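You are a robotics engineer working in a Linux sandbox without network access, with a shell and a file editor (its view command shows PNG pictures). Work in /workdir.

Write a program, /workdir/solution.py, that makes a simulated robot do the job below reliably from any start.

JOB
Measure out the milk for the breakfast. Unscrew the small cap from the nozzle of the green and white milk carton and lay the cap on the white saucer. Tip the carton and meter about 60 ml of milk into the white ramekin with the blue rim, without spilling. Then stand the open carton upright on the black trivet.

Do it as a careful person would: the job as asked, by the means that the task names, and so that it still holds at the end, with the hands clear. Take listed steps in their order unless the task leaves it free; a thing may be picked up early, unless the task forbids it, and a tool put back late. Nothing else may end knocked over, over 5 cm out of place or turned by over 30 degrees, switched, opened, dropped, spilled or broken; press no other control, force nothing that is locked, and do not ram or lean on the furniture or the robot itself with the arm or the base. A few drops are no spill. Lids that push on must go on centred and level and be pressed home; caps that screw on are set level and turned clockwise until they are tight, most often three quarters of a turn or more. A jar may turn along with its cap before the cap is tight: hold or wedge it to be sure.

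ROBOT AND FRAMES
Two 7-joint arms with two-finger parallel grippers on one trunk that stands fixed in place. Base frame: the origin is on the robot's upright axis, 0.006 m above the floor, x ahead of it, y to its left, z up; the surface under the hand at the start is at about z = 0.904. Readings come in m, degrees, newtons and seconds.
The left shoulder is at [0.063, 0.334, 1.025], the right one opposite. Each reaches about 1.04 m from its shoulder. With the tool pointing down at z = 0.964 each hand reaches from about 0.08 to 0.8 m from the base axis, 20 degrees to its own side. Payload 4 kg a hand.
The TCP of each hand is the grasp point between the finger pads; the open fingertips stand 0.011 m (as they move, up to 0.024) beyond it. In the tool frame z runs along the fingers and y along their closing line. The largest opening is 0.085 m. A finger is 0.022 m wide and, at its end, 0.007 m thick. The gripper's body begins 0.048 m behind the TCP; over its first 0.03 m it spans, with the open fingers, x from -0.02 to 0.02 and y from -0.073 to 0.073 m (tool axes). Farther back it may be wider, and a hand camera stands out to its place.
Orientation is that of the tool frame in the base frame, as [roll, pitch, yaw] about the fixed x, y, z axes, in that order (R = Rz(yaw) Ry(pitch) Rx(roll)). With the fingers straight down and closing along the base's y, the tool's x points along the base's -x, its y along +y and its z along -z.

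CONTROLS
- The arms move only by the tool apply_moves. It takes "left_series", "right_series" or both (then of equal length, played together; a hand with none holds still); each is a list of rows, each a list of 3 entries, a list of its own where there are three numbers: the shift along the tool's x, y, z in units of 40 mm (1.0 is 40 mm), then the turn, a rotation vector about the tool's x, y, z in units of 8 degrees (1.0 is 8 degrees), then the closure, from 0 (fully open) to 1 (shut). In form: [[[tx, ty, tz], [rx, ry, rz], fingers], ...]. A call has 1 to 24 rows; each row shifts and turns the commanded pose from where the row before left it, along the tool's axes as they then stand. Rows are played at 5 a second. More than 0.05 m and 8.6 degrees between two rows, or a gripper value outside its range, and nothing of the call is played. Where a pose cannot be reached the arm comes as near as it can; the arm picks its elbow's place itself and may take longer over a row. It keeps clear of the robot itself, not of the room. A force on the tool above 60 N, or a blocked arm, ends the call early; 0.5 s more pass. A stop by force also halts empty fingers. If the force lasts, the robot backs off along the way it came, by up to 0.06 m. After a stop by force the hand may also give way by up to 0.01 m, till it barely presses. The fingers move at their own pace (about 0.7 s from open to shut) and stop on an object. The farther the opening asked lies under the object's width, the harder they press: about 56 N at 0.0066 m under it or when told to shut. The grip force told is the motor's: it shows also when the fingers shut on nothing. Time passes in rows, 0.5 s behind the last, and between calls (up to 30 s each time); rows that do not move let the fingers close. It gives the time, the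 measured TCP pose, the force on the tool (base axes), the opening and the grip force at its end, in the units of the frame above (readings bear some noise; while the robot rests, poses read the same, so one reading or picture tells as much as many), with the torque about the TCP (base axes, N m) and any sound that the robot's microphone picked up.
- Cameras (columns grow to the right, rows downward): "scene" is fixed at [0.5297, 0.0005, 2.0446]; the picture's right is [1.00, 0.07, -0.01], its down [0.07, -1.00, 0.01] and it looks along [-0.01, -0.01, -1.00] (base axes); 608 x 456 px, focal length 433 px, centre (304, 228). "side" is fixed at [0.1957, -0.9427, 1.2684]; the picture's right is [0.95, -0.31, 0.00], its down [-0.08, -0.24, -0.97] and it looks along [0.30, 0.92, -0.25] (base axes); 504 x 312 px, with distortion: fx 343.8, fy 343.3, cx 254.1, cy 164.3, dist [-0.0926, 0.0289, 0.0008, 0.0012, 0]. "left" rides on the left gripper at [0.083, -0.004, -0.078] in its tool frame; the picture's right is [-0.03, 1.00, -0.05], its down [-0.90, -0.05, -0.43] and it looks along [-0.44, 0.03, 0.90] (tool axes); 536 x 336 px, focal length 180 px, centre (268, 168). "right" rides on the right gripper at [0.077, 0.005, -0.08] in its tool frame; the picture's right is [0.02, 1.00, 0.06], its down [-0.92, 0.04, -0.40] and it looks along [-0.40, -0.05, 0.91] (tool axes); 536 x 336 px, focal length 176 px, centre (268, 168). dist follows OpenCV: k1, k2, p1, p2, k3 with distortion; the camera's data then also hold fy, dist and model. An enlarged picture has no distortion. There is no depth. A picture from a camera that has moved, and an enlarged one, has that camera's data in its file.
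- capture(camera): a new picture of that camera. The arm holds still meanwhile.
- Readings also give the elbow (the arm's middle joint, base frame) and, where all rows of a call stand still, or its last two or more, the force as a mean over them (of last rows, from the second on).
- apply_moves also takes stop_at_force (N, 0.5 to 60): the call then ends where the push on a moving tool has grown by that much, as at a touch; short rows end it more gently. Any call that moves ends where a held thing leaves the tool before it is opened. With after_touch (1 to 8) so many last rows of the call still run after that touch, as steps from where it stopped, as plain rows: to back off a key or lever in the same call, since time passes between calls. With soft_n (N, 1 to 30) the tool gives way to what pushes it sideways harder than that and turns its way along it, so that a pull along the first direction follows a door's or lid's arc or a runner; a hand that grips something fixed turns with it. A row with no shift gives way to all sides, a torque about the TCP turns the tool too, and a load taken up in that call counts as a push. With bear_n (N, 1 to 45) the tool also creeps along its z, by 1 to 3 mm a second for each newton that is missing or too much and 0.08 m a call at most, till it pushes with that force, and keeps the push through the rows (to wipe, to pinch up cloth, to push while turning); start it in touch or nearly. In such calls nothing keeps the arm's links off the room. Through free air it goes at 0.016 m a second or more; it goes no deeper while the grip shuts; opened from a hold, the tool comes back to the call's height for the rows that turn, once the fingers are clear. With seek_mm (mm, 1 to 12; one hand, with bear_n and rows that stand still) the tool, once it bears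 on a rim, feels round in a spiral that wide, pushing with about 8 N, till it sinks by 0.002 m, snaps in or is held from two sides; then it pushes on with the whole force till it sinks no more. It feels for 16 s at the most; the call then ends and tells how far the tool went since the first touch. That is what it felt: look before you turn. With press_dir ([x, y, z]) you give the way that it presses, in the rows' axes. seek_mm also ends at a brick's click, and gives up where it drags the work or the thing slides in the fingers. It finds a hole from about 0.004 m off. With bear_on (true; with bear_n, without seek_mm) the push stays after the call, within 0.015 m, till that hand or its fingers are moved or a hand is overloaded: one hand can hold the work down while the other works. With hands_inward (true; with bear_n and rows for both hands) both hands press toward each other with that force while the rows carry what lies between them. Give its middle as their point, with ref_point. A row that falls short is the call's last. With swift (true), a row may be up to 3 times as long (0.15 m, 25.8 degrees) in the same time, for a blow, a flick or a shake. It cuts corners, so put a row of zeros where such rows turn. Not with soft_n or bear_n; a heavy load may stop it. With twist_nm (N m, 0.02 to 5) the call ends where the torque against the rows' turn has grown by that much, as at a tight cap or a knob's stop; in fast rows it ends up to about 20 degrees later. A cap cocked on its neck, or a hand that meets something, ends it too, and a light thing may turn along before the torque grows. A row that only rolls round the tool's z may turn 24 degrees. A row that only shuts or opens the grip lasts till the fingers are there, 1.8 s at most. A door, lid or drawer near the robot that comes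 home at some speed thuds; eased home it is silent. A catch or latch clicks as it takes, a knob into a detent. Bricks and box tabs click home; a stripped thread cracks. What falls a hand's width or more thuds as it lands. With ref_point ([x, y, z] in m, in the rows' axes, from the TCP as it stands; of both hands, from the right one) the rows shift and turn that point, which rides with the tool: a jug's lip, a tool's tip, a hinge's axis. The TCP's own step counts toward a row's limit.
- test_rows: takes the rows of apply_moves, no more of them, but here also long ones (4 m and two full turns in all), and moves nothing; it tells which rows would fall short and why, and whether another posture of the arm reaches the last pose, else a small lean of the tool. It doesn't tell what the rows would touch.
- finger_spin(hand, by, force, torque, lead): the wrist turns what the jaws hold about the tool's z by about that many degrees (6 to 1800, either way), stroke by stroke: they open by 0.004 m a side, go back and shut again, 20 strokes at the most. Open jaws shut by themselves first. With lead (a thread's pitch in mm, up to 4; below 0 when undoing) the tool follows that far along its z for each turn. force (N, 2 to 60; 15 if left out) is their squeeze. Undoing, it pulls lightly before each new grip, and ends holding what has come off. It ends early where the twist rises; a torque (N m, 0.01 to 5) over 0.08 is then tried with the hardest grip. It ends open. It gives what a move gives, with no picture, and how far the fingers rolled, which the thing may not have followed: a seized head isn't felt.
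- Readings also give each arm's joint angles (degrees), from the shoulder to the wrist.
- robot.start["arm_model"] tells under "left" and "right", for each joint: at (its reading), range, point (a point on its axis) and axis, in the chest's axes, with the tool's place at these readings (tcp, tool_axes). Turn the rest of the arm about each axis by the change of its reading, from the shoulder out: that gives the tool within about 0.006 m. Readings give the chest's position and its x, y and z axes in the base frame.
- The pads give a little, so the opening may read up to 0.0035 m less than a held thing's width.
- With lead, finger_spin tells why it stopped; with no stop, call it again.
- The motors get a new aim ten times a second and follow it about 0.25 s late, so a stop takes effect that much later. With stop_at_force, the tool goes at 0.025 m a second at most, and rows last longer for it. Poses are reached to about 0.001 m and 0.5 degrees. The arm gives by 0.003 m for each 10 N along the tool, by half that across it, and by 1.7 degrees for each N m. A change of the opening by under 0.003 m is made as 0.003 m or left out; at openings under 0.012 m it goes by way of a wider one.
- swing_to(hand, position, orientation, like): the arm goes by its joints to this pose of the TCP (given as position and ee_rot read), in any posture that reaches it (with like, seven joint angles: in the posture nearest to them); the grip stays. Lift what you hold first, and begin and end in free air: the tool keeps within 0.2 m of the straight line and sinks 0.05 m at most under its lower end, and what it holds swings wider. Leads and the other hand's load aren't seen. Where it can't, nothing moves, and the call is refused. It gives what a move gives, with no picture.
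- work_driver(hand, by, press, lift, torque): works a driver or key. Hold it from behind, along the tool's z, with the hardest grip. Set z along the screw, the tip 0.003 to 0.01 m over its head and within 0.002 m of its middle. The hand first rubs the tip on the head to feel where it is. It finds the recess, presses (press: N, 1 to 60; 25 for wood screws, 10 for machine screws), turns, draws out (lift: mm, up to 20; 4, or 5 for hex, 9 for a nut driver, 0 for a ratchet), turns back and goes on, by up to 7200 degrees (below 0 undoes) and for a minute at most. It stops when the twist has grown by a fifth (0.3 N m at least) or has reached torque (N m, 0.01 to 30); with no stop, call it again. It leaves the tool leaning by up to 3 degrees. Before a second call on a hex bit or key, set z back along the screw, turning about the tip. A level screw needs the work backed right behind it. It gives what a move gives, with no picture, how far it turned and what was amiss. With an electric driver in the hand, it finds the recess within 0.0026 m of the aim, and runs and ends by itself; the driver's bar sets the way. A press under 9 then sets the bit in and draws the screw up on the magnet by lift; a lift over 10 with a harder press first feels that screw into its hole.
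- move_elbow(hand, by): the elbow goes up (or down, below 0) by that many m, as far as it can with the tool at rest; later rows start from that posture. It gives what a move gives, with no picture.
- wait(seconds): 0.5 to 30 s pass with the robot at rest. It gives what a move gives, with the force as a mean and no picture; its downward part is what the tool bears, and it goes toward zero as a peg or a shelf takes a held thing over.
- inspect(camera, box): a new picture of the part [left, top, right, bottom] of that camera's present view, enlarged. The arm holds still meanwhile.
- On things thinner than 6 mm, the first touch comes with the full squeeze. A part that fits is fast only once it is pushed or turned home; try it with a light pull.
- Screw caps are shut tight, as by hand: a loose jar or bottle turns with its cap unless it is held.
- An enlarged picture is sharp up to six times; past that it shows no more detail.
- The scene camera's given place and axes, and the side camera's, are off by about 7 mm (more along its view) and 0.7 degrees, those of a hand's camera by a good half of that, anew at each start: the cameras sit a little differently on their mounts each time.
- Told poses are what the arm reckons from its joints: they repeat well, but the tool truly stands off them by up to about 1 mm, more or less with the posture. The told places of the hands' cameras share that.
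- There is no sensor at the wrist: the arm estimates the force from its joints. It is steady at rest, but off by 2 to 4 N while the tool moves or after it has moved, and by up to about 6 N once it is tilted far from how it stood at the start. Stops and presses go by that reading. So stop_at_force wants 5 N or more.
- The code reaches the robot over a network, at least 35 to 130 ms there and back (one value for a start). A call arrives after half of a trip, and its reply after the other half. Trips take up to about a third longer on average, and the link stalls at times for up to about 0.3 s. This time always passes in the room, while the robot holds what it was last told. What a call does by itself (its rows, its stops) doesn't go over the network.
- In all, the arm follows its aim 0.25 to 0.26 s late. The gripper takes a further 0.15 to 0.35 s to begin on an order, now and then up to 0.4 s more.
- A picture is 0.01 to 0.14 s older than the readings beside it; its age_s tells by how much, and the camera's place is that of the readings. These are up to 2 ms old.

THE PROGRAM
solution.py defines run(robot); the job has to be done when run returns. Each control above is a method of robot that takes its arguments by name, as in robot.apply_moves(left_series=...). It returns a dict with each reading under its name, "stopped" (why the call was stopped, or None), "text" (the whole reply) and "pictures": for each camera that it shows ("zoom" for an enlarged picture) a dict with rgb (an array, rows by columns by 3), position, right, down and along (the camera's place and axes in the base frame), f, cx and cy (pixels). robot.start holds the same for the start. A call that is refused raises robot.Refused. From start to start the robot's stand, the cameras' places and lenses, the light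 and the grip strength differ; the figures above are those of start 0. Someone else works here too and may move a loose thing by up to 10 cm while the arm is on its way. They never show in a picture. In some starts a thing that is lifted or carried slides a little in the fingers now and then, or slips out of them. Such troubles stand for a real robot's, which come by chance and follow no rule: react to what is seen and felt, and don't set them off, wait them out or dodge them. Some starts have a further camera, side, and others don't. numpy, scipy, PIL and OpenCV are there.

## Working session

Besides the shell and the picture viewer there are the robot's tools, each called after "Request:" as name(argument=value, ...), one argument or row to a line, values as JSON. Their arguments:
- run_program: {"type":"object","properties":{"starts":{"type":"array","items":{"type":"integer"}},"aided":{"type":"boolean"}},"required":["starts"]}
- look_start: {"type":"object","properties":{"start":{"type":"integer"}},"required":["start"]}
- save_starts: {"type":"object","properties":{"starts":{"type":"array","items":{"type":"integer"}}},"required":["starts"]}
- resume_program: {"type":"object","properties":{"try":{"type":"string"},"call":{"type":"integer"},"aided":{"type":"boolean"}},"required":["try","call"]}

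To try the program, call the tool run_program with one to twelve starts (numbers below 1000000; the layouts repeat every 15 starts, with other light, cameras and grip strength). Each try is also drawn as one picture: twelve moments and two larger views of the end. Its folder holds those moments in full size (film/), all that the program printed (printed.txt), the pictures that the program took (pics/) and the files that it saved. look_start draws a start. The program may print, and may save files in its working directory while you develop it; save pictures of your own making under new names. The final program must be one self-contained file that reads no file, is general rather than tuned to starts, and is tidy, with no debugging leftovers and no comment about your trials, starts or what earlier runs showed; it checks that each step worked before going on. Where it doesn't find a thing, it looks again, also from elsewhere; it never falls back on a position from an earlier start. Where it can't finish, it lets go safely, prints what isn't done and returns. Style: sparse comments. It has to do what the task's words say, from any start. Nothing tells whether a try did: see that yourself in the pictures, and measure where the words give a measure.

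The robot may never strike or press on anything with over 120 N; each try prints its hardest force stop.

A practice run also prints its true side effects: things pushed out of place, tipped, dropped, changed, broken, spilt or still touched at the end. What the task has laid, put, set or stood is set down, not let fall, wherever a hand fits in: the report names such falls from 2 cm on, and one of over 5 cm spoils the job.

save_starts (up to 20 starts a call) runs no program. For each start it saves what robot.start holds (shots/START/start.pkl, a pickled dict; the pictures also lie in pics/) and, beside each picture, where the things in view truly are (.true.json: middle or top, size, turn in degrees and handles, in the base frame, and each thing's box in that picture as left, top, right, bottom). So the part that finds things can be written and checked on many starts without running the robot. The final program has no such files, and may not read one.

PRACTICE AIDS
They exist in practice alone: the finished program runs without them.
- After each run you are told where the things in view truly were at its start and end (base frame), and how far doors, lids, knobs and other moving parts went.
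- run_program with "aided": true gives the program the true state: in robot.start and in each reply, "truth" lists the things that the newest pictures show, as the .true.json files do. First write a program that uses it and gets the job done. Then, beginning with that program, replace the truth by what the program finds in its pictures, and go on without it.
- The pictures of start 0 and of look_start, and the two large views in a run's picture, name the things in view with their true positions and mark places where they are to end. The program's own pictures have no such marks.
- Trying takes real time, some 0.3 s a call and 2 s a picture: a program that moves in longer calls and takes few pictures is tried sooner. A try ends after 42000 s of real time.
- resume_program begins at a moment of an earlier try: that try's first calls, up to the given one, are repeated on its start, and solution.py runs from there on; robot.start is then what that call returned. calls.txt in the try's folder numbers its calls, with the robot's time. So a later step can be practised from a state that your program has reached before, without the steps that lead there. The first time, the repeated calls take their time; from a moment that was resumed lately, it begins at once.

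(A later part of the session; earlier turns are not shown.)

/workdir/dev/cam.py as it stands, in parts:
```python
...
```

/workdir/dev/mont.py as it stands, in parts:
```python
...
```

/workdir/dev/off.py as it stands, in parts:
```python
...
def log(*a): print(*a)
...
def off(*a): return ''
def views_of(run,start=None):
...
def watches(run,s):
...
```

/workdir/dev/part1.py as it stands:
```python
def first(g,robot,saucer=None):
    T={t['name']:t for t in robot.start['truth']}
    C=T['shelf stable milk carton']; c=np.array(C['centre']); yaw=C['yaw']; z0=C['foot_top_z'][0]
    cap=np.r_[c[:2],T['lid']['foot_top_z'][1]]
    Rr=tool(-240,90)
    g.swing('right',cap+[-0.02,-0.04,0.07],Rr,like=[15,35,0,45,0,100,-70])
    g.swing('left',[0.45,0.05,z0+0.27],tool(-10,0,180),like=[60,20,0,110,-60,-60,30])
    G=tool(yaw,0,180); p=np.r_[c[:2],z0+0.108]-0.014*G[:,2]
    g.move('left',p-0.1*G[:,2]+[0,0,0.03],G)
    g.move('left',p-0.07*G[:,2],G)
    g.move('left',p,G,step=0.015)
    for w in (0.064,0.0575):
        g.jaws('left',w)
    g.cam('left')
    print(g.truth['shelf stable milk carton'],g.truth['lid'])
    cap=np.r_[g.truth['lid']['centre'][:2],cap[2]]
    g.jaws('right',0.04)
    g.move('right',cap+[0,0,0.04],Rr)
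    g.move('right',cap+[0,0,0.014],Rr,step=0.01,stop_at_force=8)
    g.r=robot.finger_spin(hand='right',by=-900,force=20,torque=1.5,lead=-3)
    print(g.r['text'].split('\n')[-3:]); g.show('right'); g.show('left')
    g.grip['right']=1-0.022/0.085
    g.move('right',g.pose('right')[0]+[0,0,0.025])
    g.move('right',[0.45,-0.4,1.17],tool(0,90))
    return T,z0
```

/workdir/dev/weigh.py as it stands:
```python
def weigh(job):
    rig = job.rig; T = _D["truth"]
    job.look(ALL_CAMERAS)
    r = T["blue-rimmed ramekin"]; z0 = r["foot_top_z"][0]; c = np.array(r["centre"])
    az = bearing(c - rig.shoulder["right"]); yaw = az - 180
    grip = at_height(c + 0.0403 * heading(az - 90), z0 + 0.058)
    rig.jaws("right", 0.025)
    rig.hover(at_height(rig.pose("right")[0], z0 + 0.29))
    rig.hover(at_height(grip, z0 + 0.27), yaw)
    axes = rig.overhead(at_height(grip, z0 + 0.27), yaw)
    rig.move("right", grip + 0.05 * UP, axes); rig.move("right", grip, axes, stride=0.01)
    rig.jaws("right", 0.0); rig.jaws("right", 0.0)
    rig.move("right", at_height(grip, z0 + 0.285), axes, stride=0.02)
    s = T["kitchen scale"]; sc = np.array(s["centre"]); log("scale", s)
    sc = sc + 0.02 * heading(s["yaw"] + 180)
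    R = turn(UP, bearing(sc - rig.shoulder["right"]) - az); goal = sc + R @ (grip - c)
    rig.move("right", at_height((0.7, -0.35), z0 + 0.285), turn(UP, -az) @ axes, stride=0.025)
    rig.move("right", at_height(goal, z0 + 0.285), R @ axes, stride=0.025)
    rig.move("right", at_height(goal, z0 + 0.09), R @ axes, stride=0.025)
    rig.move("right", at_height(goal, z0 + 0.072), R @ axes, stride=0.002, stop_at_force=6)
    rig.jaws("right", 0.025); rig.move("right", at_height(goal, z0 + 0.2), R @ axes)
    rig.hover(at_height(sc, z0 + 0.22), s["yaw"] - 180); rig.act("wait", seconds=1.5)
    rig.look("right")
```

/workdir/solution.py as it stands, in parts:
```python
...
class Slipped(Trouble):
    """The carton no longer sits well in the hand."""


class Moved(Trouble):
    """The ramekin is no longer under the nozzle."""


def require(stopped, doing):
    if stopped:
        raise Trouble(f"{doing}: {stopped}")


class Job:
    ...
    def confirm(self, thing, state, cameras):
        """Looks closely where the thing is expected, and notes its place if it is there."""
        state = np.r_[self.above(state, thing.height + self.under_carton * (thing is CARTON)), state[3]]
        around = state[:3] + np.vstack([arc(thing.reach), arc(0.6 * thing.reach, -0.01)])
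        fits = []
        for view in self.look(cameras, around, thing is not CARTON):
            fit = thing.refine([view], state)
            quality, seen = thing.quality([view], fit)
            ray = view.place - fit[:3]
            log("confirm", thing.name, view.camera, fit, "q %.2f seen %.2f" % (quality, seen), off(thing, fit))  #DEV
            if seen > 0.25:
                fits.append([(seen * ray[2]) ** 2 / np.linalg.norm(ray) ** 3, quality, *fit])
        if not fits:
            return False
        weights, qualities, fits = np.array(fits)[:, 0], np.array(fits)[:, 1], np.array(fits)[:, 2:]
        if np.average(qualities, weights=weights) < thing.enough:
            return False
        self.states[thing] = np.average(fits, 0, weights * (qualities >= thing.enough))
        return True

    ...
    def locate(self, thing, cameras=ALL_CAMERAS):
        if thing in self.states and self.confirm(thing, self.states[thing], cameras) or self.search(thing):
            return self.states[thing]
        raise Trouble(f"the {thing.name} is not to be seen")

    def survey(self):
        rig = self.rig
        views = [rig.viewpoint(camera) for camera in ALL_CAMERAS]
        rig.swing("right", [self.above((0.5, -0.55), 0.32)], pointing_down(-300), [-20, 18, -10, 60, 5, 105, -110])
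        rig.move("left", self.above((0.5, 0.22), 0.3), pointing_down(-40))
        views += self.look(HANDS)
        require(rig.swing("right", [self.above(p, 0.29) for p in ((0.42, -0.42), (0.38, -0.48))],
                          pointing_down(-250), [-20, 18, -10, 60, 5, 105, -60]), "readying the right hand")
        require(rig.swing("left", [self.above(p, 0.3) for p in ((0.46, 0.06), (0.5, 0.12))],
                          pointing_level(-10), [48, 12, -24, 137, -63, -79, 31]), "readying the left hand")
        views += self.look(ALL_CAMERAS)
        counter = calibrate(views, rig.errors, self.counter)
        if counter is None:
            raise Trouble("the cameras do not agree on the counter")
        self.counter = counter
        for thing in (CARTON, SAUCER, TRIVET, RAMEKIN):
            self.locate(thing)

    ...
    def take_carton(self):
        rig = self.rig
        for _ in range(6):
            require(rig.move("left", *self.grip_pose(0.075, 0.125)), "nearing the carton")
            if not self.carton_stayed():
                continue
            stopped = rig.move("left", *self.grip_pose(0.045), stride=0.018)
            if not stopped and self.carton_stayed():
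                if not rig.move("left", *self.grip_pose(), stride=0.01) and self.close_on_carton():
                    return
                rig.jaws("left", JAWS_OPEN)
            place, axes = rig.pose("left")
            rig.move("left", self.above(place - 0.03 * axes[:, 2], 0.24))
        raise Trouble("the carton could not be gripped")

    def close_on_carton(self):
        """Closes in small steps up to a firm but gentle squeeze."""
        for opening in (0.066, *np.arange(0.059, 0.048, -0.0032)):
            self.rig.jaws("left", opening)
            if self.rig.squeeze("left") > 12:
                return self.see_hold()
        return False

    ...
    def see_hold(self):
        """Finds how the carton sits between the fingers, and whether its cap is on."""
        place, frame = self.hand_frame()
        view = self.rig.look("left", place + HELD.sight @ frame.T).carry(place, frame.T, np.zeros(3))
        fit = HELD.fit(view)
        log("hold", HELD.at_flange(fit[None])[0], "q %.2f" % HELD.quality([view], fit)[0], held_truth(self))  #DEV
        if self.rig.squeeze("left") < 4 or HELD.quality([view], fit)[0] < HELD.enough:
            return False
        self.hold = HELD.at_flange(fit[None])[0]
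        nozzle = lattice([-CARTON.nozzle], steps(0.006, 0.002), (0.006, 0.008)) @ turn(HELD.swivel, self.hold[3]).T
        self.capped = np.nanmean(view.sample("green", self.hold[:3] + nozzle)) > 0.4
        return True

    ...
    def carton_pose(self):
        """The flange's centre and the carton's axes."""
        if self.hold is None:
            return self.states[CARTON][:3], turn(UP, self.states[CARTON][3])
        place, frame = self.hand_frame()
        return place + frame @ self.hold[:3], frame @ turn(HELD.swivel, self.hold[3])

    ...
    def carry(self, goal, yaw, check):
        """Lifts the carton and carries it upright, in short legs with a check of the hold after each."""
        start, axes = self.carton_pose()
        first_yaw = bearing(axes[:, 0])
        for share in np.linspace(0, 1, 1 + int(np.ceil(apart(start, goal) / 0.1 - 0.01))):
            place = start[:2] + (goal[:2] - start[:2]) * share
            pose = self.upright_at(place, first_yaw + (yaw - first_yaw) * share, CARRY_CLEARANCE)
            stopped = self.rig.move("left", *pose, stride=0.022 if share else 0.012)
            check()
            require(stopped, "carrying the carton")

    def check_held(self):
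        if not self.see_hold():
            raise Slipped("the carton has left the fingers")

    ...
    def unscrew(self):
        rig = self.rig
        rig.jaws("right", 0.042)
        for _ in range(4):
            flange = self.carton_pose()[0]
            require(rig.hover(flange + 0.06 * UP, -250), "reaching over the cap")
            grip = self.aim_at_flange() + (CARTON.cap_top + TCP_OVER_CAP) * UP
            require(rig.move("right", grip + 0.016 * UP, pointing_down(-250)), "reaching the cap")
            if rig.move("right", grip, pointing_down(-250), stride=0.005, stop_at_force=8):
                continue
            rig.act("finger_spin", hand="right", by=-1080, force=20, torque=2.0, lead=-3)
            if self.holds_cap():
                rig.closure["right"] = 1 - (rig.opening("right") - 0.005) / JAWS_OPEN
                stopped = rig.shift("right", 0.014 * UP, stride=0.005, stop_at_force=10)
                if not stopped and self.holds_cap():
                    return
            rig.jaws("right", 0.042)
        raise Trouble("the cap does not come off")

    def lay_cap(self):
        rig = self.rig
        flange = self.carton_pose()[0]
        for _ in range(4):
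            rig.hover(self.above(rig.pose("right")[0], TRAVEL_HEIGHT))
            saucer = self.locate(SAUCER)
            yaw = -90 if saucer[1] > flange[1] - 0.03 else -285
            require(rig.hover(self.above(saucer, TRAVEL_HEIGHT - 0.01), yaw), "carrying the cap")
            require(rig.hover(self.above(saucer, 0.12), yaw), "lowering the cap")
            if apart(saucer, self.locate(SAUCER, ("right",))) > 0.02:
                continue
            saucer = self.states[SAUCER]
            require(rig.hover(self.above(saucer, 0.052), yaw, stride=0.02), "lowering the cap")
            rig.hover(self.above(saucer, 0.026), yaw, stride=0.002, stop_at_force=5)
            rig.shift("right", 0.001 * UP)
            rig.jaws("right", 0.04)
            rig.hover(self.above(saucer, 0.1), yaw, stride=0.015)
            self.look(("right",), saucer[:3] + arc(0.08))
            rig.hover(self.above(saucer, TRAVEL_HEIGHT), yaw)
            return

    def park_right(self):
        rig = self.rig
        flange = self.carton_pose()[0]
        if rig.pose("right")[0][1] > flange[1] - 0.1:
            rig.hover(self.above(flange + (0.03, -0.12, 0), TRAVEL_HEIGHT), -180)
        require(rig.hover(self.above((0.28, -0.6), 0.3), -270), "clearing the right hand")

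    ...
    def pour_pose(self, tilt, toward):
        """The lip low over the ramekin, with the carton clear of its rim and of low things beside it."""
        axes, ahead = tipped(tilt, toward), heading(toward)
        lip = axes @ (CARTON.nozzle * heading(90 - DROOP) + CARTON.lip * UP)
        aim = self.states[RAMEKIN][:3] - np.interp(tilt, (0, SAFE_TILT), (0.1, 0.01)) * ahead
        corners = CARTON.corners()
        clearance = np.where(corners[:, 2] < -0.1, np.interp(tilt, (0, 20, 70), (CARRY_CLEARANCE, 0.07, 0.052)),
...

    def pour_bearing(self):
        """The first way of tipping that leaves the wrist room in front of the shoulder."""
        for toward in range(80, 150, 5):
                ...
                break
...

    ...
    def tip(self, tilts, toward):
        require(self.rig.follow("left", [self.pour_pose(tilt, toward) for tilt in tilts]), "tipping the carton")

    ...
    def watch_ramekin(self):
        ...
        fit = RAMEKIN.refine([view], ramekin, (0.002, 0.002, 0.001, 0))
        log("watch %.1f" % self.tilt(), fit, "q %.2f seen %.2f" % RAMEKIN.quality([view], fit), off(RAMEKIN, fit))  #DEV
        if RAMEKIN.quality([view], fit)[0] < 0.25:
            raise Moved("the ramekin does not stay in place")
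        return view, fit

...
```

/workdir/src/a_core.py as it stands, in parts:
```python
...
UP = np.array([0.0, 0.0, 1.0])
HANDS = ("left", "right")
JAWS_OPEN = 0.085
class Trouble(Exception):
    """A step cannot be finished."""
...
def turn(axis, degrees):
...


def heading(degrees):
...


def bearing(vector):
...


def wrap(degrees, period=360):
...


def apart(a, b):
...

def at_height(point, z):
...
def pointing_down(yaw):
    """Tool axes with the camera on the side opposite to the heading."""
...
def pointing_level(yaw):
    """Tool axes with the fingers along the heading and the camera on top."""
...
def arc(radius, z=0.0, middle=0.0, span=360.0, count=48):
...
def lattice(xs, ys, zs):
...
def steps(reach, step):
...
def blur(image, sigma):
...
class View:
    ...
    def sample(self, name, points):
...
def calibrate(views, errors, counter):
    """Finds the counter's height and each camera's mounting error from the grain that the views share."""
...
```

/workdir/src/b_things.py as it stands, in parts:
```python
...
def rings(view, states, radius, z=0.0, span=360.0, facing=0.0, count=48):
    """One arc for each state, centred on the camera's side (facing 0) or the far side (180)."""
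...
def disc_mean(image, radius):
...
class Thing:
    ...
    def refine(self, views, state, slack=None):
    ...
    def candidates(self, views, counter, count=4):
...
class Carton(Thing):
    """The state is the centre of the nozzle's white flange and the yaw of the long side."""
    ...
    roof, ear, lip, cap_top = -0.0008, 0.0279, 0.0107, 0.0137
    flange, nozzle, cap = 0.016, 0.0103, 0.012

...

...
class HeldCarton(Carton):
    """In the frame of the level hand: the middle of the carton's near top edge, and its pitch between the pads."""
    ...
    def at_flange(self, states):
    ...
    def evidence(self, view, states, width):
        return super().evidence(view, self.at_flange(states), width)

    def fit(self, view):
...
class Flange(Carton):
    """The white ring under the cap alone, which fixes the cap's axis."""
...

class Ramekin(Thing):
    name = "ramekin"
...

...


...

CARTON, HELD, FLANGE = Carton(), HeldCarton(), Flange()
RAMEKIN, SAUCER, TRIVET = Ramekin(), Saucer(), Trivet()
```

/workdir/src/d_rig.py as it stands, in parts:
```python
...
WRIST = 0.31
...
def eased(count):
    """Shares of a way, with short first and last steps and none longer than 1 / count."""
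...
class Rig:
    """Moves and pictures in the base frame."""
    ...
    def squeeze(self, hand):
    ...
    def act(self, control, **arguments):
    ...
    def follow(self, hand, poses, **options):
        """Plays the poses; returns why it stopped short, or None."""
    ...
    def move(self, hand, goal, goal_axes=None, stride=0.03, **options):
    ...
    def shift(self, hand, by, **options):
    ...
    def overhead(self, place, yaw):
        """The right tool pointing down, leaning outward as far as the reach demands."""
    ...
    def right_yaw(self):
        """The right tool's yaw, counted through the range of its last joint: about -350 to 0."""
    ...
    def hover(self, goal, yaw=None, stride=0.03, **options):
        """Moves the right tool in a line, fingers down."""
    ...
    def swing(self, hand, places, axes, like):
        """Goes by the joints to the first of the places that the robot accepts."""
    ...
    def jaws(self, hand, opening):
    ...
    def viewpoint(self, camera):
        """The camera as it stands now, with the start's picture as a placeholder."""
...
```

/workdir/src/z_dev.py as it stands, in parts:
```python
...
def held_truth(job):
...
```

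View /workdir/dev/o.png

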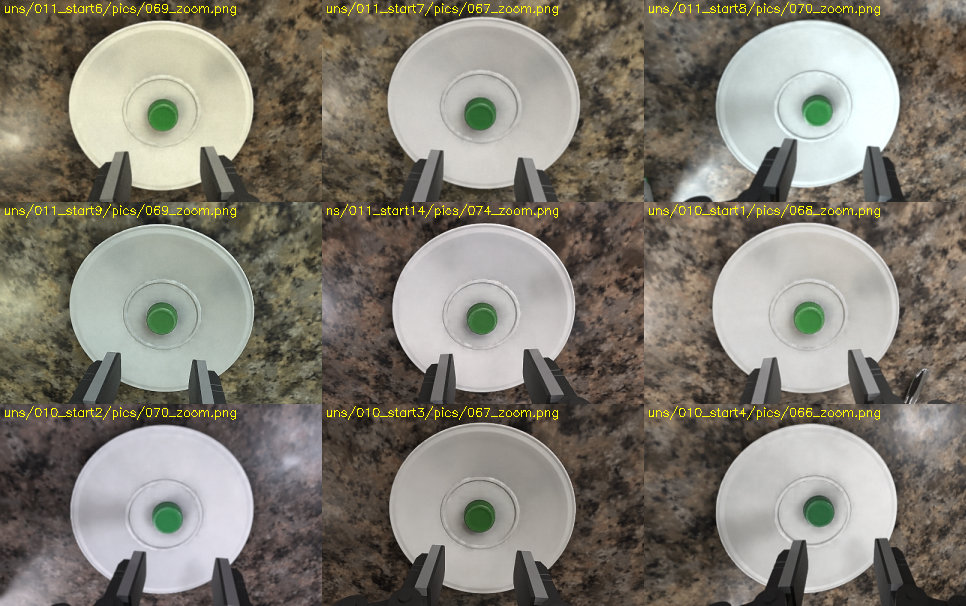

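```bash
cd /workdir && cp -r src dev/src_v11 && python3 - <<'E'
import re
def sub(f,a,b):
    s=open(f).read(); assert s.count(a)==1,(f,a,s.count(a)); open(f,'w').write(s.replace(a,b))
sub('src/b_things.py','''        return super().evidence(view, self.at_flange(states), width)
''','''        up = Rotation.from_rotvec(np.radians(states[:, 3:]) * self.swivel).apply(UP)
        roof_in_sight = ((view.place - states[:, :3]) * up).sum(1, keepdims=True) > 0.006
        return super().evidence(view, self.at_flange(states), width) * roof_in_sight
''')
sub('src/b_things.py','''class Ramekin(Thing):''','''class Cap(Thing):
    """The cap once it is off: a green spot with nothing green around it."""
    name = "cap"
    height, reach, enough = 0.009, 0.05, 0.55

    def likelihood(self, view, grid):
        green = view.sample("green", grid)
        return disc_mean(green, 2) - 2 * disc_mean(green, 6)

    def evidence(self, view, states, width):
        def green(radius):
            return view.sample("green", rings(view, states, radius, count=16))

        return np.hstack([green(0.004) - green(0.03), green(0.008) - green(0.021), green(0.012) - green(0.016)])


class Ramekin(Thing):''')
sub('src/b_things.py','CARTON, HELD, FLANGE = Carton(), HeldCarton(), Flange()','CARTON, HELD, FLANGE, CAP = Carton(), HeldCarton(), Flange(), Cap()')
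sub('src/b_things.py','    flange, nozzle, cap = 0.016, 0.0103, 0.012','    flange, nozzle = 0.016, 0.0103')
s=open('src/d_rig.py').read(); s=re.sub(r'    def reaches\(.*?return False\n\n','',s,flags=re.S); open('src/d_rig.py','w').write(s)
E
cat > src/c_milk.py <<'E'


# ---------------------------------------------------------------- the milk

DROOP = 15
ROW_TIME = 0.2


def tipped(tilt, toward=90.0):
    """The carton's axes when tipped toward a bearing, nearly over its broad side, the hand's end raised."""
    return turn(np.cross(UP, heading(toward)), tilt) @ turn(UP, toward - 90 + DROOP)


class Outflow:
    """The nozzle as a round weir: the flow goes with the square of the milk's head over its lip.

    Contents are in ml, heads in mm. Every content that the carton may have had is followed through the pour.
    """
    capacity = 880.0
    rate = 0.28  # ml a second at a head of 1 mm

    def __init__(self):
        shares = (np.arange(24) + 0.5) / 24
        cells = lattice(2 * shares - 1, 2 * shares - 1, -shares) * (*CARTON.half, CARTON.height)
        bore = np.vstack([arc(CARTON.nozzle - 0.001, z) for z in (0, CARTON.lip)])
        self.tilts, self.contents = np.arange(30.0, 140.0), np.arange(0, self.capacity, 5)
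        self.heads = 1000 * np.array([np.quantile(cells @ up, self.contents / self.capacity) - (bore @ up).min()
                                      for up in (tipped(tilt)[2] for tilt in self.tilts)])
        self.remainders = self.contents

    def head(self, content, tilt):
        row, share = int(tilt - self.tilts[0]), tilt % 1
        return np.interp(content, self.contents, (1 - share) * self.heads[row] + share * self.heads[row + 1])

    def tilt_for(self, content, head):
        heads = [np.interp(content, self.contents, row) for row in self.heads]
        return float(np.interp(head, np.maximum.accumulate(heads), self.tilts))

    def drained(self, content, tilts):
        """What is left after a row's time at each of the tilts."""
        for tilt in tilts:
            flow = self.rate * np.clip(self.head(content, tilt), 0, 15) ** 2
            content = np.maximum(content - ROW_TIME * flow, 0)
        return content

    def note(self, tilts):
        self.remainders = self.drained(self.remainders, tilts)

    def remainder(self, poured):
        """The most that can be left when so much has come out."""
        return float(np.interp(max(poured, 0.2), self.contents - self.remainders, self.remainders))

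    def sip(self, content, start, amount, head=5.0):
        """The tilts, row by row, that pour about the amount and then stop the flow."""
        plans, tilts = [], list(np.linspace(start, self.tilt_for(content, head), 5)[1:])
        for row in range(17):
            plans.append([*tilts, *np.linspace(tilts[-1], self.tilt_for(content, -3), 5)[1:]])
            tilts.append(self.tilt_for(content - (row + 2) * ROW_TIME * self.rate * head ** 2, head))
        return min(plans, key=lambda plan: abs(content - self.drained(content, plan) - amount))


class Wall:
    """The ramekin's far inner wall and the floor before it, unrolled: rows go down, columns go round."""

    def __init__(self, view, ramekin, facing):
        self.radius = ramekin[3] - RAMEKIN.wall
        self.depths = np.arange(0.012, RAMEKIN.depth + 0.02, 0.00025)
        points = ramekin[:3] + arc(self.radius, 0, facing, 130, 260) - self.depths[:, None, None] * UP
        rays = view.place - points
        at_rim = points + rays * (self.depths[:, None, None] / rays[..., 2:])
        in_sight = np.linalg.norm(at_rim - ramekin[:3], axis=-1) < self.radius - 0.002
        self.light, self.blue = (np.where(in_sight, view.sample(name, points), np.nan) for name in ("light", "blue"))

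    def splashes(self, earlier):
        """The share of it that shows drops which were not there before."""
        valid = np.isfinite(self.light + earlier.light)
        change, weight = np.where(valid, self.light - earlier.light, 0).astype(np.float32), valid.astype(np.float32)
        fine, broad = (blur(change, sigma) / (blur(weight, sigma) + 1e-6) for sigma in (2, 10))
        return np.mean((fine - broad)[valid] > 0.08)

    def milk(self):
        """The ml under the clearest level line that has lighter and creamier below it."""
        def rise(image, rows):
            kernel = np.r_[-np.ones(rows), 0, np.ones(rows)][:, None] / rows
            return correlate(image, kernel, mode="nearest")

        step = rise(self.light, 4) - rise(self.blue, 8)
        levels, columns = np.flatnonzero(self.depths < RAMEKIN.depth + 0.004), np.arange(step.shape[1])
        profiles = []
        for slant in steps(4, 1):
            rows = levels[:, None] + np.round(np.linspace(-slant, slant, len(columns))).astype(int)
            lines = step[np.maximum(rows, 0), columns]
            profiles.append(np.where(np.isfinite(lines).mean(1) > 0.3, np.nanmedian(lines, 1), 0))
        depth = self.depths[np.max(profiles, 0).argmax()]
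        self.debug = "line %.1f clarity %.2f next %.2f" % (depth * 1000, np.max(profiles), np.max(profiles, 0)[abs(self.depths[levels] - depth) > 0.003].max())  #DEV
        return max(np.pi * self.radius ** 2 * (RAMEKIN.depth - depth) * 1e6, 0.0)
E
cat > src/e_job.py <<'E'


# ---------------------------------------------------------------- the job

MEASURE = 60.0
NOMINAL_COUNTER = 0.91
TCP_OVER_CAP = 0.0152
CARRY_CLEARANCE = 0.058
SAFE_TILT = 55.0
ATTEMPTS = 6
ALL_CAMERAS = ("scene", *HANDS)
LOOKOUTS = ((0.3, -0.6), (0.6, -0.45), (0.62, -0.2), (0.4, -0.25))


class Slipped(Trouble):
    """The carton no longer sits well in the hand."""


class Moved(Trouble):
    """The ramekin is no longer under the nozzle."""


def require(stopped, doing):
    if stopped:
        raise Trouble(f"{doing}: {stopped}")


class Job:
    def __init__(self, robot):
        self.rig = Rig(robot)
        self.counter = NOMINAL_COUNTER
        self.states = {}
        place, axes = self.rig.pose("left")
        camera_height = (self.rig.viewpoint("left").place - place) @ axes[:, 0]
        self.grip = np.array([0.015, 0.0, min(0.063, camera_height - 0.018)])  # the flange from the level hand's TCP
        self.hold = None
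        self.capped = True
        self.outflow = Outflow()
        self.milk = 0.0
        self.agenda = [("the cap unscrewed and laid on the saucer", self.remove_cap),
                       ("the milk measured into the ramekin", self.pour),
                       ("the carton stood on the trivet", self.stand_carton)]

    def above(self, point, height):
        return at_height(point, self.counter + height)

    def support(self, place):
        """The height of what the carton stands on at this place."""
        return TRIVET.height if TRIVET in self.states and apart(place, self.states[TRIVET]) < 0.06 else 0.0

    # ---- seeing

    def look(self, cameras, points=None, past_carton=True):
        hulls = []
        if past_carton and CARTON in self.states:
            flange, axes = self.carton_pose()
            hulls = [flange + (CARTON.corners() * (1.05, 1.08, 1) + 0.002 * UP) @ axes.T]
        views = [self.rig.look(camera, points, hulls) for camera in cameras]
        return [view for view in views if view is not None]

    def confirm(self, thing, state, cameras):
        """Looks closely where the thing is expected, and notes its place if it is there."""
        state = np.r_[self.above(state, thing.height + self.support(state) * (thing is CARTON)), state[3]]
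        around = state[:3] + np.vstack([arc(thing.reach), arc(0.6 * thing.reach, -0.01)])
        fits = []
        for view in self.look(cameras, around, thing is not CARTON):
            fit = thing.refine([view], state)
            quality, seen = thing.quality([view], fit)
            ray = view.place - fit[:3]
            log("confirm", thing.name, view.camera, fit, "q %.2f seen %.2f" % (quality, seen), off(thing, fit))  #DEV
            if seen > 0.25:
                fits.append([(seen * ray[2]) ** 2 / np.linalg.norm(ray) ** 3, quality, *fit])
        if not fits:
            return False
        weights, qualities, fits = np.array(fits)[:, 0], np.array(fits)[:, 1], np.array(fits)[:, 2:]
        if np.average(qualities, weights=weights) < thing.enough:
            return False
        self.states[thing] = np.average(fits, 0, weights * (qualities >= thing.enough))
        return True

    def search(self, thing):
        views = self.look(ALL_CAMERAS, past_carton=thing is not CARTON)
        tried = []
        for group in (views, *([view] for view in views)):
            for state in thing.candidates(group, self.counter)[:3 if len(group) > 1 else 2]:
                if all(apart(state, other) > 0.015 for other in tried):
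                    if self.confirm(thing, state, ALL_CAMERAS):
                        return True
                    tried.append(state)
        return False

    def from_elsewhere(self, attempt):
        """Repeats the attempt with the right hand's camera over other spots."""
        rig = self.rig
        home = self.raise_right()
        spots = [self.above(spot, 0.32) for spot in LOOKOUTS if apart(spot, rig.pose("left")[0]) > 0.25]
        succeeded = any(not rig.hover(spot, -270) and attempt() for spot in spots)
        rig.hover(home)
        return succeeded

    def locate(self, thing, cameras=ALL_CAMERAS):
        if (thing in self.states and self.confirm(thing, self.states[thing], cameras)
                or self.search(thing) or self.from_elsewhere(lambda: self.search(thing))):
            return self.states[thing]
        raise Trouble(f"the {thing.name} is not to be seen")

    def stayed(self, thing, within, cameras=ALL_CAMERAS):
        return apart(self.states[thing], self.locate(thing, cameras)) < within

    def survey(self):
        rig = self.rig
        views = [rig.viewpoint(camera) for camera in ALL_CAMERAS]

        def find_counter():
            views.extend(self.look(ALL_CAMERAS))
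            counter = calibrate(views, rig.errors, self.counter)
            self.counter = counter or self.counter
            return counter is not None

        rig.swing("right", [self.above((0.5, -0.55), 0.32)], pointing_down(-300), [-20, 18, -10, 60, 5, 105, -110])
        rig.move("left", self.above((0.5, 0.22), 0.3), pointing_down(-40))
        views += self.look(HANDS)
        require(rig.swing("right", [self.above(p, 0.29) for p in ((0.42, -0.42), (0.38, -0.48))],
                          pointing_down(-250), [-20, 18, -10, 60, 5, 105, -60]), "readying the right hand")
        require(rig.swing("left", [self.above(p, 0.3) for p in ((0.46, 0.06), (0.5, 0.12))],
                          pointing_level(-10), [48, 12, -24, 137, -63, -79, 31]), "readying the left hand")
        if not (find_counter() or self.from_elsewhere(find_counter)):
            raise Trouble("the cameras do not agree on the counter")
        for thing in (CARTON, SAUCER, TRIVET, RAMEKIN):
            self.locate(thing)

    # ---- holding the carton

    def grip_pose(self, back=0.0, up=0.0):
        *flange, yaw = self.states[CARTON]
        yaw = wrap(yaw + 30, 180) - 30
        return flange - turn(UP, yaw) @ (self.grip + (back, 0, -up)), pointing_level(yaw)

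    def near_carton(self):
        """Brings the open fingers round the carton, unless it turns out to have moved."""
        for back, up, options in ((0.075, 0.125, {}), (0.06, 0.07, {"stop_at_force": 10}),
                                  (0.048, 0, {"stop_at_force": 10})):
            stopped = self.rig.move("left", *self.grip_pose(back, up), **options)
            if not self.stayed(CARTON, 0.007, HANDS) or stopped:
                return False
        return not self.rig.move("left", *self.grip_pose(), stride=0.01)

    def take_carton(self):
        rig = self.rig
        for _ in range(ATTEMPTS):
            if self.near_carton():
                if self.close_on_carton():
                    return
                rig.jaws("left", JAWS_OPEN)
            place, axes = rig.pose("left")
            rig.move("left", self.above(place - 0.02 * axes[:, 2], 0.26))
        raise Trouble("the carton could not be gripped")

    def close_on_carton(self):
        """Closes in small steps up to a firm but gentle squeeze."""
        for opening in (0.066, *np.arange(0.059, 0.048, -0.0032)):
            self.rig.jaws("left", opening)
            if self.rig.squeeze("left") > 12:
                return self.see_hold()
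        return False

    def hand_frame(self):
        place, axes = self.rig.pose("left")
        return place, axes @ pointing_level(0).T

    def holds_carton(self):
        return self.rig.squeeze("left") > 4

    def see_hold(self):
        """Finds how the carton sits between the fingers, and whether its cap is on."""
        place, frame = self.hand_frame()
        view = self.rig.look("left", place + HELD.sight @ frame.T)
        if view is None or not self.holds_carton():
            return False
        fit = HELD.fit(view.carry(place, frame.T, np.zeros(3)))
        log("hold", HELD.at_flange(fit[None])[0], "q %.2f" % HELD.quality([view], fit)[0], held_truth(self))  #DEV
        if HELD.quality([view], fit)[0] < HELD.enough:
            return False
        self.hold = HELD.at_flange(fit[None])[0]
        nozzle = lattice([-CARTON.nozzle], steps(0.006, 0.002), (0.006, 0.008)) @ turn(HELD.swivel, self.hold[3]).T
        self.capped = np.nanmean(view.sample("green", self.hold[:3] + nozzle)) > 0.4
        log("   capped %.2f" % np.nanmean(view.sample("green", self.hold[:3] + nozzle)))  #DEV
        return True

    def check_hold(self):
        if not self.see_hold() or np.linalg.norm(self.hold[:3] - self.grip) > 0.018 or abs(self.hold[3]) > 9:
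            raise Slipped("the carton slips in the fingers")

    def check_held(self):
        if not (self.see_hold() or self.holds_carton()):
            raise Slipped("the carton has left the fingers")

    def carton_pose(self):
        """The flange's centre and the carton's axes."""
        if self.hold is None:
            return self.states[CARTON][:3], turn(UP, self.states[CARTON][3])
        place, frame = self.hand_frame()
        return place + frame @ self.hold[:3], frame @ turn(HELD.swivel, self.hold[3])

    def hand_for(self, flange, carton_axes):
        frame = carton_axes @ turn(HELD.swivel, -self.hold[3])
        return flange - frame @ self.hold[:3], frame @ pointing_level(0)

    def upright_at(self, place, yaw, clearance):
        return self.hand_for(self.above(place, CARTON.height + clearance), turn(UP, yaw))

    def carry(self, goal, yaw, check):
        """Lifts the carton and carries it upright, in short legs with a check of the hold after each."""
        start, axes = self.carton_pose()
        first_yaw = bearing(axes[:, 0])
        for share in np.linspace(0, 1, 1 + int(np.ceil(apart(start, goal) / 0.1 - 0.01))):
            place = start[:2] + (goal[:2] - start[:2]) * share
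            pose = self.upright_at(place, first_yaw + (yaw - first_yaw) * share, CARRY_CLEARANCE)
            stopped = self.rig.move("left", *pose, stride=0.022 if share else 0.012)
            check()
            require(stopped, "carrying the carton")

    def set_down(self, place, yaw):
        rig, height = self.rig, self.support(place)
        rig.move("left", *self.upright_at(place, yaw, height + 0.014), stride=0.012)
        self.check_held()
        rig.move("left", *self.upright_at(place, yaw, height + 0.007), stride=0.012)
        rig.move("left", *self.upright_at(place, yaw, -0.008), stride=0.002, stop_at_force=6)

    def let_go(self):
        rig = self.rig
        flange, axes = self.carton_pose()
        log("let go", flange, flange[2] - self.counter - CARTON.height)  #DEV
        self.states[CARTON], self.hold = np.r_[flange, bearing(axes[:, 0])], None
        rig.jaws("left", JAWS_OPEN)
        ahead = rig.pose("left")[1][:, 2]
        rig.shift("left", -0.06 * ahead + 0.01 * UP, stride=0.015)
        rig.shift("left", -0.03 * ahead + 0.11 * UP)

    def put_back(self):
        """Stands the carton where it was picked up, if it is still held."""
        stand, yaw = self.states[CARTON], bearing(self.grip_pose()[1][:, 2])
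        with contextlib.suppress(Slipped):
            self.check_held()
            if apart(stand, self.carton_pose()[0]) > 0.03:
                self.carry(stand, yaw, self.check_held)
            self.set_down(stand, yaw)
        self.let_go()

    # ---- the cap

    def travel_height(self):
        """The right TCP's height over the counter at which it passes over the carton."""
        return 0.25 if self.hold is None else max(0.25, self.carton_pose()[0][2] - self.counter + 0.07)

    def raise_right(self):
        place = self.rig.pose("right")[0]
        if place[2] < self.counter + self.travel_height() - 0.015:
            self.rig.hover(self.above(place, self.travel_height()))
        return self.rig.pose("right")[0]

    def park_right(self):
        place, flange = self.raise_right(), self.carton_pose()[0]
        if place[1] > flange[1] - 0.1:
            self.rig.hover(self.above(flange + (0.03, -0.12, 0), self.travel_height()), -180)
        require(self.rig.hover(self.above((0.28, -0.6), 0.3), -270), "clearing the right hand")

    def yaw_for(self, place):
        """A yaw of the right hand that keeps its camera away from the carton."""
        return -90 if place[1] > self.carton_pose()[0][1] - 0.03 else -285

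    def holds_cap(self):
        return 0.008 < self.rig.opening("right") < 0.033 and self.rig.squeeze("right") > 4

    def present_cap(self):
        """Holds the carton out to the right hand if it stands beyond that hand's reach."""
        (flange, axes), shoulder = self.carton_pose(), self.rig.shoulder["right"]
        if apart(flange, shoulder) > 0.57:
            self.carry(shoulder + 0.48 * heading(bearing(flange - shoulder)), bearing(axes[:, 0]), self.check_hold)

    def aim_at_flange(self):
        self.check_hold()
        state = np.r_[self.carton_pose()[0], 0]
        views = self.look(("right",), state[:3] + np.vstack([arc(0.024, -0.003), arc(0.015, 0.016)]), False)
        finer = FLANGE.refine(views, state) if views else state
        log("flange", state, finer, FLANGE.quality(views, finer), off(CARTON, state), off(CARTON, finer), finer[2] - self.counter)  #DEV
        if views and FLANGE.quality(views, finer)[0] > 0.5 and apart(finer, state) < 0.006:
            state = (state + finer) / 2
        return state[:3]

    def unscrew(self):
        rig = self.rig
        self.present_cap()
        self.raise_right()
        require(rig.hover(self.carton_pose()[0] + 0.06 * UP, -250), "reaching over the cap")
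        grip = self.aim_at_flange() + (CARTON.cap_top + TCP_OVER_CAP) * UP
        require(rig.move("right", grip + 0.016 * UP, pointing_down(-250)), "reaching the cap")
        if rig.move("right", grip, pointing_down(-250), stride=0.005, stop_at_force=8):
            return
        rig.act("finger_spin", hand="right", by=-1080, force=20, torque=2.0, lead=-3)
        if self.holds_cap():
            rig.closure["right"] = 1 - (rig.opening("right") - 0.005) / JAWS_OPEN
            if not rig.shift("right", 0.014 * UP, stride=0.005, stop_at_force=10):
                return
        rig.jaws("right", 0.042)

    def pick_up_cap(self):
        """Takes the cap again where it has come to lie."""
        rig = self.rig
        self.raise_right()
        cap = self.locate(CAP)
        for height in (self.travel_height(), 0.1):
            require(rig.hover(self.above(cap, height), self.yaw_for(cap)), "reaching for the cap")
        if self.stayed(CAP, 0.03, ("right",)):
            self.lower_right(self.states[CAP])
            rig.jaws("right", 0.006)

    def lower_right(self, place):
        """Lowers the right fingertips to the place until they, or the cap between them, touch."""
        rig = self.rig
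        tips = 0.02 * rig.overhead(self.above(place, 0.03), rig.right_yaw())[:, 2]
        require(rig.hover(self.above(place[:3] - tips, 0.055), stride=0.02), "lowering the right hand")
        if rig.hover(self.above(place[:3] - tips, 0.022), stride=0.002, stop_at_force=5):
            rig.shift("right", 0.0015 * UP)

    def lay_cap(self):
        """Whether the cap has reached the saucer."""
        rig = self.rig
        self.raise_right()
        saucer = self.locate(SAUCER)
        for height in (self.travel_height() - 0.01, 0.12):
            stopped = rig.hover(self.above(saucer, height), self.yaw_for(saucer))
            if not self.holds_cap():
                return False
            require(stopped, "carrying the cap")
        if not self.stayed(SAUCER, 0.02, ("right",)):
            return False
        saucer = self.states[SAUCER]
        self.lower_right(saucer)
        rig.jaws("right", 0.042)
        rig.hover(self.above(saucer, 0.1), stride=0.015)
        self.states[CAP] = saucer
        return apart(self.locate(CAP, ("right",)), self.locate(SAUCER, ("right",))) < 0.045

    def remove_cap(self):
        for _ in range(ATTEMPTS):
            if not self.holds_cap():
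                self.rig.jaws("right", 0.042)
                self.raise_right()
                self.check_hold()
                if self.capped:
                    self.unscrew()
                else:
                    self.pick_up_cap()
            if self.holds_cap() and self.lay_cap():
                return self.park_right()
        raise Trouble("the cap does not come off" if self.capped else "the cap does not stay on the saucer")

    # ---- the pour

    def pour_pose(self, tilt, toward):
        """The lip low over the ramekin, with the carton clear of its rim and of low things beside it."""
        axes, ahead = tipped(tilt, toward), heading(toward)
        lip = axes @ (CARTON.nozzle * heading(90 - DROOP) + CARTON.lip * UP)
        aim = self.states[RAMEKIN][:3] - np.interp(tilt, (0, SAFE_TILT), (0.1, 0.01)) * ahead
        corners = CARTON.corners()
        clearance = np.where(corners[:, 2] < -0.1, np.interp(tilt, (0, 20, 70), (CARRY_CLEARANCE, 0.07, 0.052)),
                             RAMEKIN.height + 0.011)
        return self.hand_for(self.above(aim - lip, (clearance - corners @ axes[2]).max()), axes)

    def pour_bearing(self):
        """The first way of tipping that leaves the wrist room in front of the shoulder."""
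        for toward in range(80, 150, 5):
            wrists = [place - WRIST * axes[:, 2] for place, axes in
                      (self.pour_pose(tilt, toward) for tilt in range(0, 111, 10))]
            if np.linalg.norm(wrists - self.rig.shoulder["left"], axis=1).min() > 0.3:
                break
        return toward

    def tilt(self):
        return float(np.degrees(np.arccos(min(self.carton_pose()[1][2, 2], 1))))

    def tip(self, tilts, toward):
        stopped = self.rig.follow("left", [self.pour_pose(tilt, toward) for tilt in tilts])
        if not self.holds_carton():
            raise Slipped("the carton has left the fingers")
        require(stopped, "tipping the carton")

    def tip_to(self, tilt, toward):
        start = self.tilt()
        self.tip(start + (tilt - start) * eased(int(abs(tilt - start) / 5) + 1), toward)

    def watch_ramekin(self, toward):
        """Looks into the ramekin from the pouring hand, and makes sure that it is under the nozzle."""
        ramekin = self.states[RAMEKIN]
        views = self.look(("left",), ramekin[:3] + arc(ramekin[3] + 0.003))
        fit = RAMEKIN.refine(views, ramekin, (0.003, 0.003, 0.001, 0)) if views else None
        log("watch %.1f" % self.tilt(), fit, "q %.2f seen %.2f" % RAMEKIN.quality(views, fit), off(RAMEKIN, fit))  #DEV
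        if fit is None or RAMEKIN.quality(views, fit)[0] < 0.3:
            raise Moved("the ramekin does not stay in place")
        self.states[RAMEKIN] = np.r_[fit[:2], ramekin[2:]]
        return Wall(views[0], fit, toward - 90)

    def find_flow(self, toward):
        """Tips the carton by small steps until the first drops show, and stops them."""
        outflow, wall = self.outflow, self.watch_ramekin(toward)
        while outflow.remainder(0) > MEASURE:
            tilt = outflow.tilt_for(outflow.remainder(0), 3.5)
            self.tip(np.linspace(self.tilt(), tilt, 5)[1:], toward)
            outflow.note([tilt] * 6)
            earlier, wall = wall, self.watch_ramekin(toward)
            log("splashes %.3f" % wall.splashes(earlier), outflow.remainder(0))  #DEV
            if wall.splashes(earlier) > 0.01:
                self.milk = 1.5
                return self.tip_to(outflow.tilt_for(outflow.remainder(self.milk), -3), toward)
            self.check_hold()
        raise Trouble("too little milk is left in the carton")

    def meter(self, toward):
        """Pours by sips, each planned from the level that the ones before have left."""
        outflow = self.outflow
        for _ in range(16):
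            self.check_hold()
            wall = self.watch_ramekin(toward)
            self.milk = max(self.milk, wall.milk())
            log("gauge %.1f" % wall.milk(), wall.debug, "remainder %.0f" % outflow.remainder(self.milk))  #DEV
            missing, content = MEASURE - self.milk, outflow.remainder(self.milk)
            if missing < 2.5:
                return
            if content < missing + 10:
                raise Trouble("too little milk is left in the carton")
            tilts = outflow.sip(content, self.tilt(), min(missing, 3 + 0.6 * missing, 18))
            log("sip %.1f" % (content - outflow.drained(content, tilts)), np.round(tilts, 1))  #DEV
            outflow.note(tilts)
            self.tip(tilts, toward)
            self.rig.act("wait", seconds=1.5)
        raise Trouble("the milk in the ramekin does not rise")

    def pour(self):
        for _ in range(ATTEMPTS):
            ramekin = self.locate(RAMEKIN)
            toward = self.pour_bearing()
            self.carry(ramekin[:3] - 0.1 * heading(toward), toward - 90 + DROOP, self.check_hold)
            if not self.stayed(RAMEKIN, 0.015):
                continue
            try:
                self.tip_to(SAFE_TILT, toward)
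                self.check_hold()
                self.watch_ramekin(toward)
                self.tip_to(self.outflow.tilt_for(self.outflow.remainder(self.milk), -3), toward)
                if not self.milk:
                    self.find_flow(toward)
                return self.meter(toward)
            except Moved:
                continue
            finally:
                if self.holds_carton():
                    self.tip_to(0, toward)
        raise Trouble("the ramekin does not stay in place")

    # ---- the end

    def stand_carton(self):
        for _ in range(ATTEMPTS):
            trivet = self.locate(TRIVET)
            yaw = np.clip(bearing(trivet[:3] - self.rig.shoulder["left"]) - 8, -50, -35)
            self.carry(trivet, yaw, self.check_held)
            if self.stayed(TRIVET, 0.015):
                self.set_down(self.states[TRIVET], yaw)
                self.let_go()
                if apart(self.locate(TRIVET), self.locate(CARTON)) < 0.035:
                    return
                self.take_carton()
        raise Trouble("the trivet does not stay in place")

    def work(self):
        self.survey()
        self.take_carton()
        slips = 0
        while self.agenda:
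            try:
                self.agenda[0][1]()
                self.agenda.pop(0)
            except Slipped:
                slips += 1
                log("SLIPPED")  #DEV
                if slips > ATTEMPTS:
                    raise
                self.park_right()
                self.put_back()
                self.locate(CARTON)
                self.take_carton()

    def free_right(self):
        if self.holds_cap():
            saucer = self.states[SAUCER]
            self.raise_right()
            self.rig.hover(self.above(saucer, self.travel_height()), self.yaw_for(saucer))
            self.rig.hover(self.above(saucer, 0.022), stride=0.005, stop_at_force=6)
        self.rig.jaws("right", 0.042)
        if CARTON in self.states:
            self.park_right()

    def free_left(self):
        if self.hold is not None:
            self.put_back()


def run(robot):
    warnings.simplefilter("ignore", RuntimeWarning)
    job = Job(robot)
    try:
        job.work()
        print(f"Done, with about {job.milk:.0f} ml of milk in the ramekin.")
    except (Trouble, robot.Refused) as trouble:
        for release in (job.free_right, job.free_left):
            with contextlib.suppress(Trouble, robot.Refused):
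                release()
        print(f"Stopped: {trouble}. Not done: {'; '.join(name for name, _ in job.agenda)}.")
    afterwards(job)  #DEV
E
cat > dev/t15.py <<'E'
exec(open('/workdir/dev/off.py').read())
t=time.time(); o=Outflow(); print(time.time()-t, o.remainder(0), [round(o.tilt_for(c,h),1) for c in (875,850,800,700,500) for h in (-3,0,3.5)])
for s in (6,9,7,8,14):
    W=watches(11,s); prev=None; out=[]
    fac=[round(bearing(f[:3]-v.place)) for v,f in W]; print(fac)
    for v,f in W:
        t=time.time(); w=Wall(v,f,fac[len(fac)//2]); m=w.milk(); out.append('%d:%.0f/%s'%(v.tilt,m,prev and round(w.splashes(prev)*1000))); prev=w
    print(s,*out,time.time()-t)
    I=views_of(11,s); i=[i for i in I if 'watch_ramekin' in i['stack']][5]; print('hand bearing',bearing(Rotation.from_euler('xyz',i['now']['left_ee_rot'],degrees=True).as_matrix()[:,2]))
    for i in I:
        if 'lay_cap' in i['stack'] and 'confirm' not in i['stack']:
            v=i['view'](); st=np.r_[i['states']['saucer'][:2]+0.008,i['counter']+CAP.height,0]; f=CAP.refine([v],st); print('cap',f,CAP.quality([v],f),i['truth']['lid']['centre'])
I=views_of(11,14)
for i in I:
    if 'see_hold' in i['stack']:
        p=np.array(i['now']['left_position']); F=Rotation.from_euler('xyz',i['now']['left_ee_rot'],degrees=True).as_matrix()@pointing_level(0).T
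        v=i['view']().carry(p,F.T,np.zeros(3)); t=time.time(); f=HELD.fit(v); h=HELD.at_flange(f[None])[0]
        nozzle = lattice([-CARTON.nozzle], steps(0.006, 0.002), (0.006, 0.008)) @ turn(HELD.swivel, h[3]).T
        print(h,'%.2f'%HELD.quality([v],f)[0],'%.2f'%np.nanmean(v.sample("green", h[:3] + nozzle)),'%.2fs'%(time.time()-t),end=' | ')
E
python3 dev/t15.py
```

```text
0.06883096694946289 875.0 [30.0, 30.0, 30.0, 30.0, 30.0, 34.5, 46.0, 51.8, 58.0, 67.6, 70.7, 74.0, 79.7, 81.6, 83.9]
[24, 20, 19, 17, 17, 16, 15, 15, 14, 14, 13, 11, 12, 11, 11, 12, 11, 15, 15, 17, 17, 11, 11, 19]
6 60:0/None 68:0/3 72:0/0 74:0/0 77:0/1 78:0/0 80:0/2 81:1/0 83:2/0 84:0/0 86:0/0 87:0/1 88:0/1 90:0/0 91:0/52 88:1/95 88:13/55 88:19/39 88:17/9 89:19/30 89:19/3 89:30/40 89:29/3 70:32/9 0.018543243408203125
hand bearing 16.041480233458053
cap [ 0.4798 -0.3261  0.9186  0.    ] (np.float64(1.0), np.float64(1.0)) [0.48, -0.327, 0.92]
[3, 1, -2, -2, -3, -4, -4, -5, -6, -5, -6, -7, -8, -8, -9, -9, -8, -8, -8, -8, -7, -7, -8, -8, 0]
9 61:0/None 67:0/0 72:0/0 74:0/0 77:0/0 78:1/0 80:0/0 81:0/0 83:0/0 84:0/0 86:0/0 87:0/0 89:1/0 90:0/0 91:0/0 92:0/56 89:14/103 89:14/26 90:26/48 90:26/8 90:37/47 90:37/0 91:48/46 91:47/1 69:49/9 0.017486095428466797
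hand bearing -3.1256686933793825
cap [ 0.5062 -0.3085  0.9165  0.    ] (np.float64(0.992848793665568), np.float64(1.0)) [0.506, -0.311, 0.919]
[32, 29, 27, 26, 25, 24, 23, 23, 24, 24, 20, 20, 19, 19, 19, 20, 23]
7 60:0/None 67:0/0 72:0/0 74:0/0 77:0/1 79:0/1 80:0/0 81:0/0 78:0/0 78:0/0 78:0/1 78:0/0 79:0/1 79:0/0 79:0/0 79:0/0 70:0/1 0.01886296272277832
hand bearing 25.294024341062503
cap [ 0.4806 -0.277   0.9133  0.    ] (np.float64(0.9982614517211914), np.float64(1.0)) [0.481, -0.279, 0.915]
[8, 6, 5, 4, 3, 2, 4, 4, 0, 0, -1, -1, -1, -1, 2]
8 61:0/None 67:0/0 72:0/1 74:0/0 77:0/0 78:1/0 75:0/0 75:0/0 75:0/1 75:0/0 76:0/0 76:1/0 77:0/0 77:0/0 69:0/1 0.017017602920532227
hand bearing -7.236374354255936
cap [ 0.7371 -0.104   0.9201  0.    ] (np.float64(0.9973823060380652), np.float64(0.9791666666666666)) [0.737, -0.103, 0.923]
[6, 4, 2, 1, 0, -1, 1, 1, 0, 0, 0, 0, 0, 0, 3]
14 60:0/None 67:0/2 72:0/0 75:0/1 77:0/0 78:0/0 75:0/0 75:0/0 75:0/0 75:0/0 76:0/0 76:0/0 76:0/0 76:0/0 70:0/1 0.01851487159729004
hand bearing -6.752678739860851
cap [ 0.4391 -0.4652  0.9112  0.    ] (np.float64(1.0), np.float64(1.0)) [0.44, -0.466, 0.915]
[0.0154 0.0003 0.0617 0.5596] 0.59 0.96 0.23s | [0.0156 0.0004 0.0617 0.5466] 0.59 0.96 0.22s | [ 0.0161  0.      0.062  -1.855 ] 0.57 0.00 0.22s | [ 0.0162  0.      0.0621 -1.855 ] 0.58 0.00 0.23s | [ 0.0163 -0.0001  0.062  -1.855 ] 0.60 0.00 0.23s | [0.0151 0.0004 0.0616 0.324 ] 0.63 0.00 0.23s | [0.016  0.0002 0.0616 0.324 ] 0.62 0.00 0.23s | [ 0.0188 -0.0001  0.0626  0.1944] 0.61 0.00 0.23s | [0.0192 0.0002 0.0626 0.1996] 0.56 0.00 0.23s | [0.0192 0.0002 0.0623 0.254 ] 0.55 0.00 0.22s | [ 0.0194  0.0001  0.0628 -1.855 ] 0.48 0.00 0.22s | [ 0.0187 -0.0001  0.0628  0.3534] 0.58 0.00 0.23s | [0.0189 0.0002 0.0628 0.2434] 0.59 0.00 0.23s | [0.0186 0.0002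 0.0611 0.2644] 0.64 0.00 0.22s | [0.0186 0.0001 0.0612 0.0467] 0.58 0.00 0.23s | [0.0183 0.0002 0.0609 0.684 ] 0.59 0.00 0.23s | [0.0186 0.0006 0.0614 0.4104] 0.64 0.00 0.23s | [0.0185 0.0005 0.0618 0.4156] 0.69 0.00 0.23s | [0.0188 0.0003 0.061  0.1763] 0.74 0.00 0.23s | [0.0189 0.0007 0.0611 0.254 ] 0.69 0.00 0.23s | [0.019  0.0004 0.0607 0.36  ] 0.69 0.00 0.23s | [0.0189 0.0004 0.0609 0.3923] 0.69 0.00 0.23s | [0.0184 0.0001 0.0611 0.324 ] 0.69 0.00 0.22s | [0.0188 0.0005 0.0613 0.324 ] 0.69 0.00 0.22s | [0.0191 0.0001 0.0614 0.159 ] 0.62 0.00 0.22s | [0.0187 0.0006 0.0611 0.07  ] 0.66 0.00 0.22s | [0.0193 0.0002 0.0612 0.1477] 0.70 0.00 0.22s | [0.0188 0.0005 0.061  0.07  ] 0.72 0.00 0.22s | 
```

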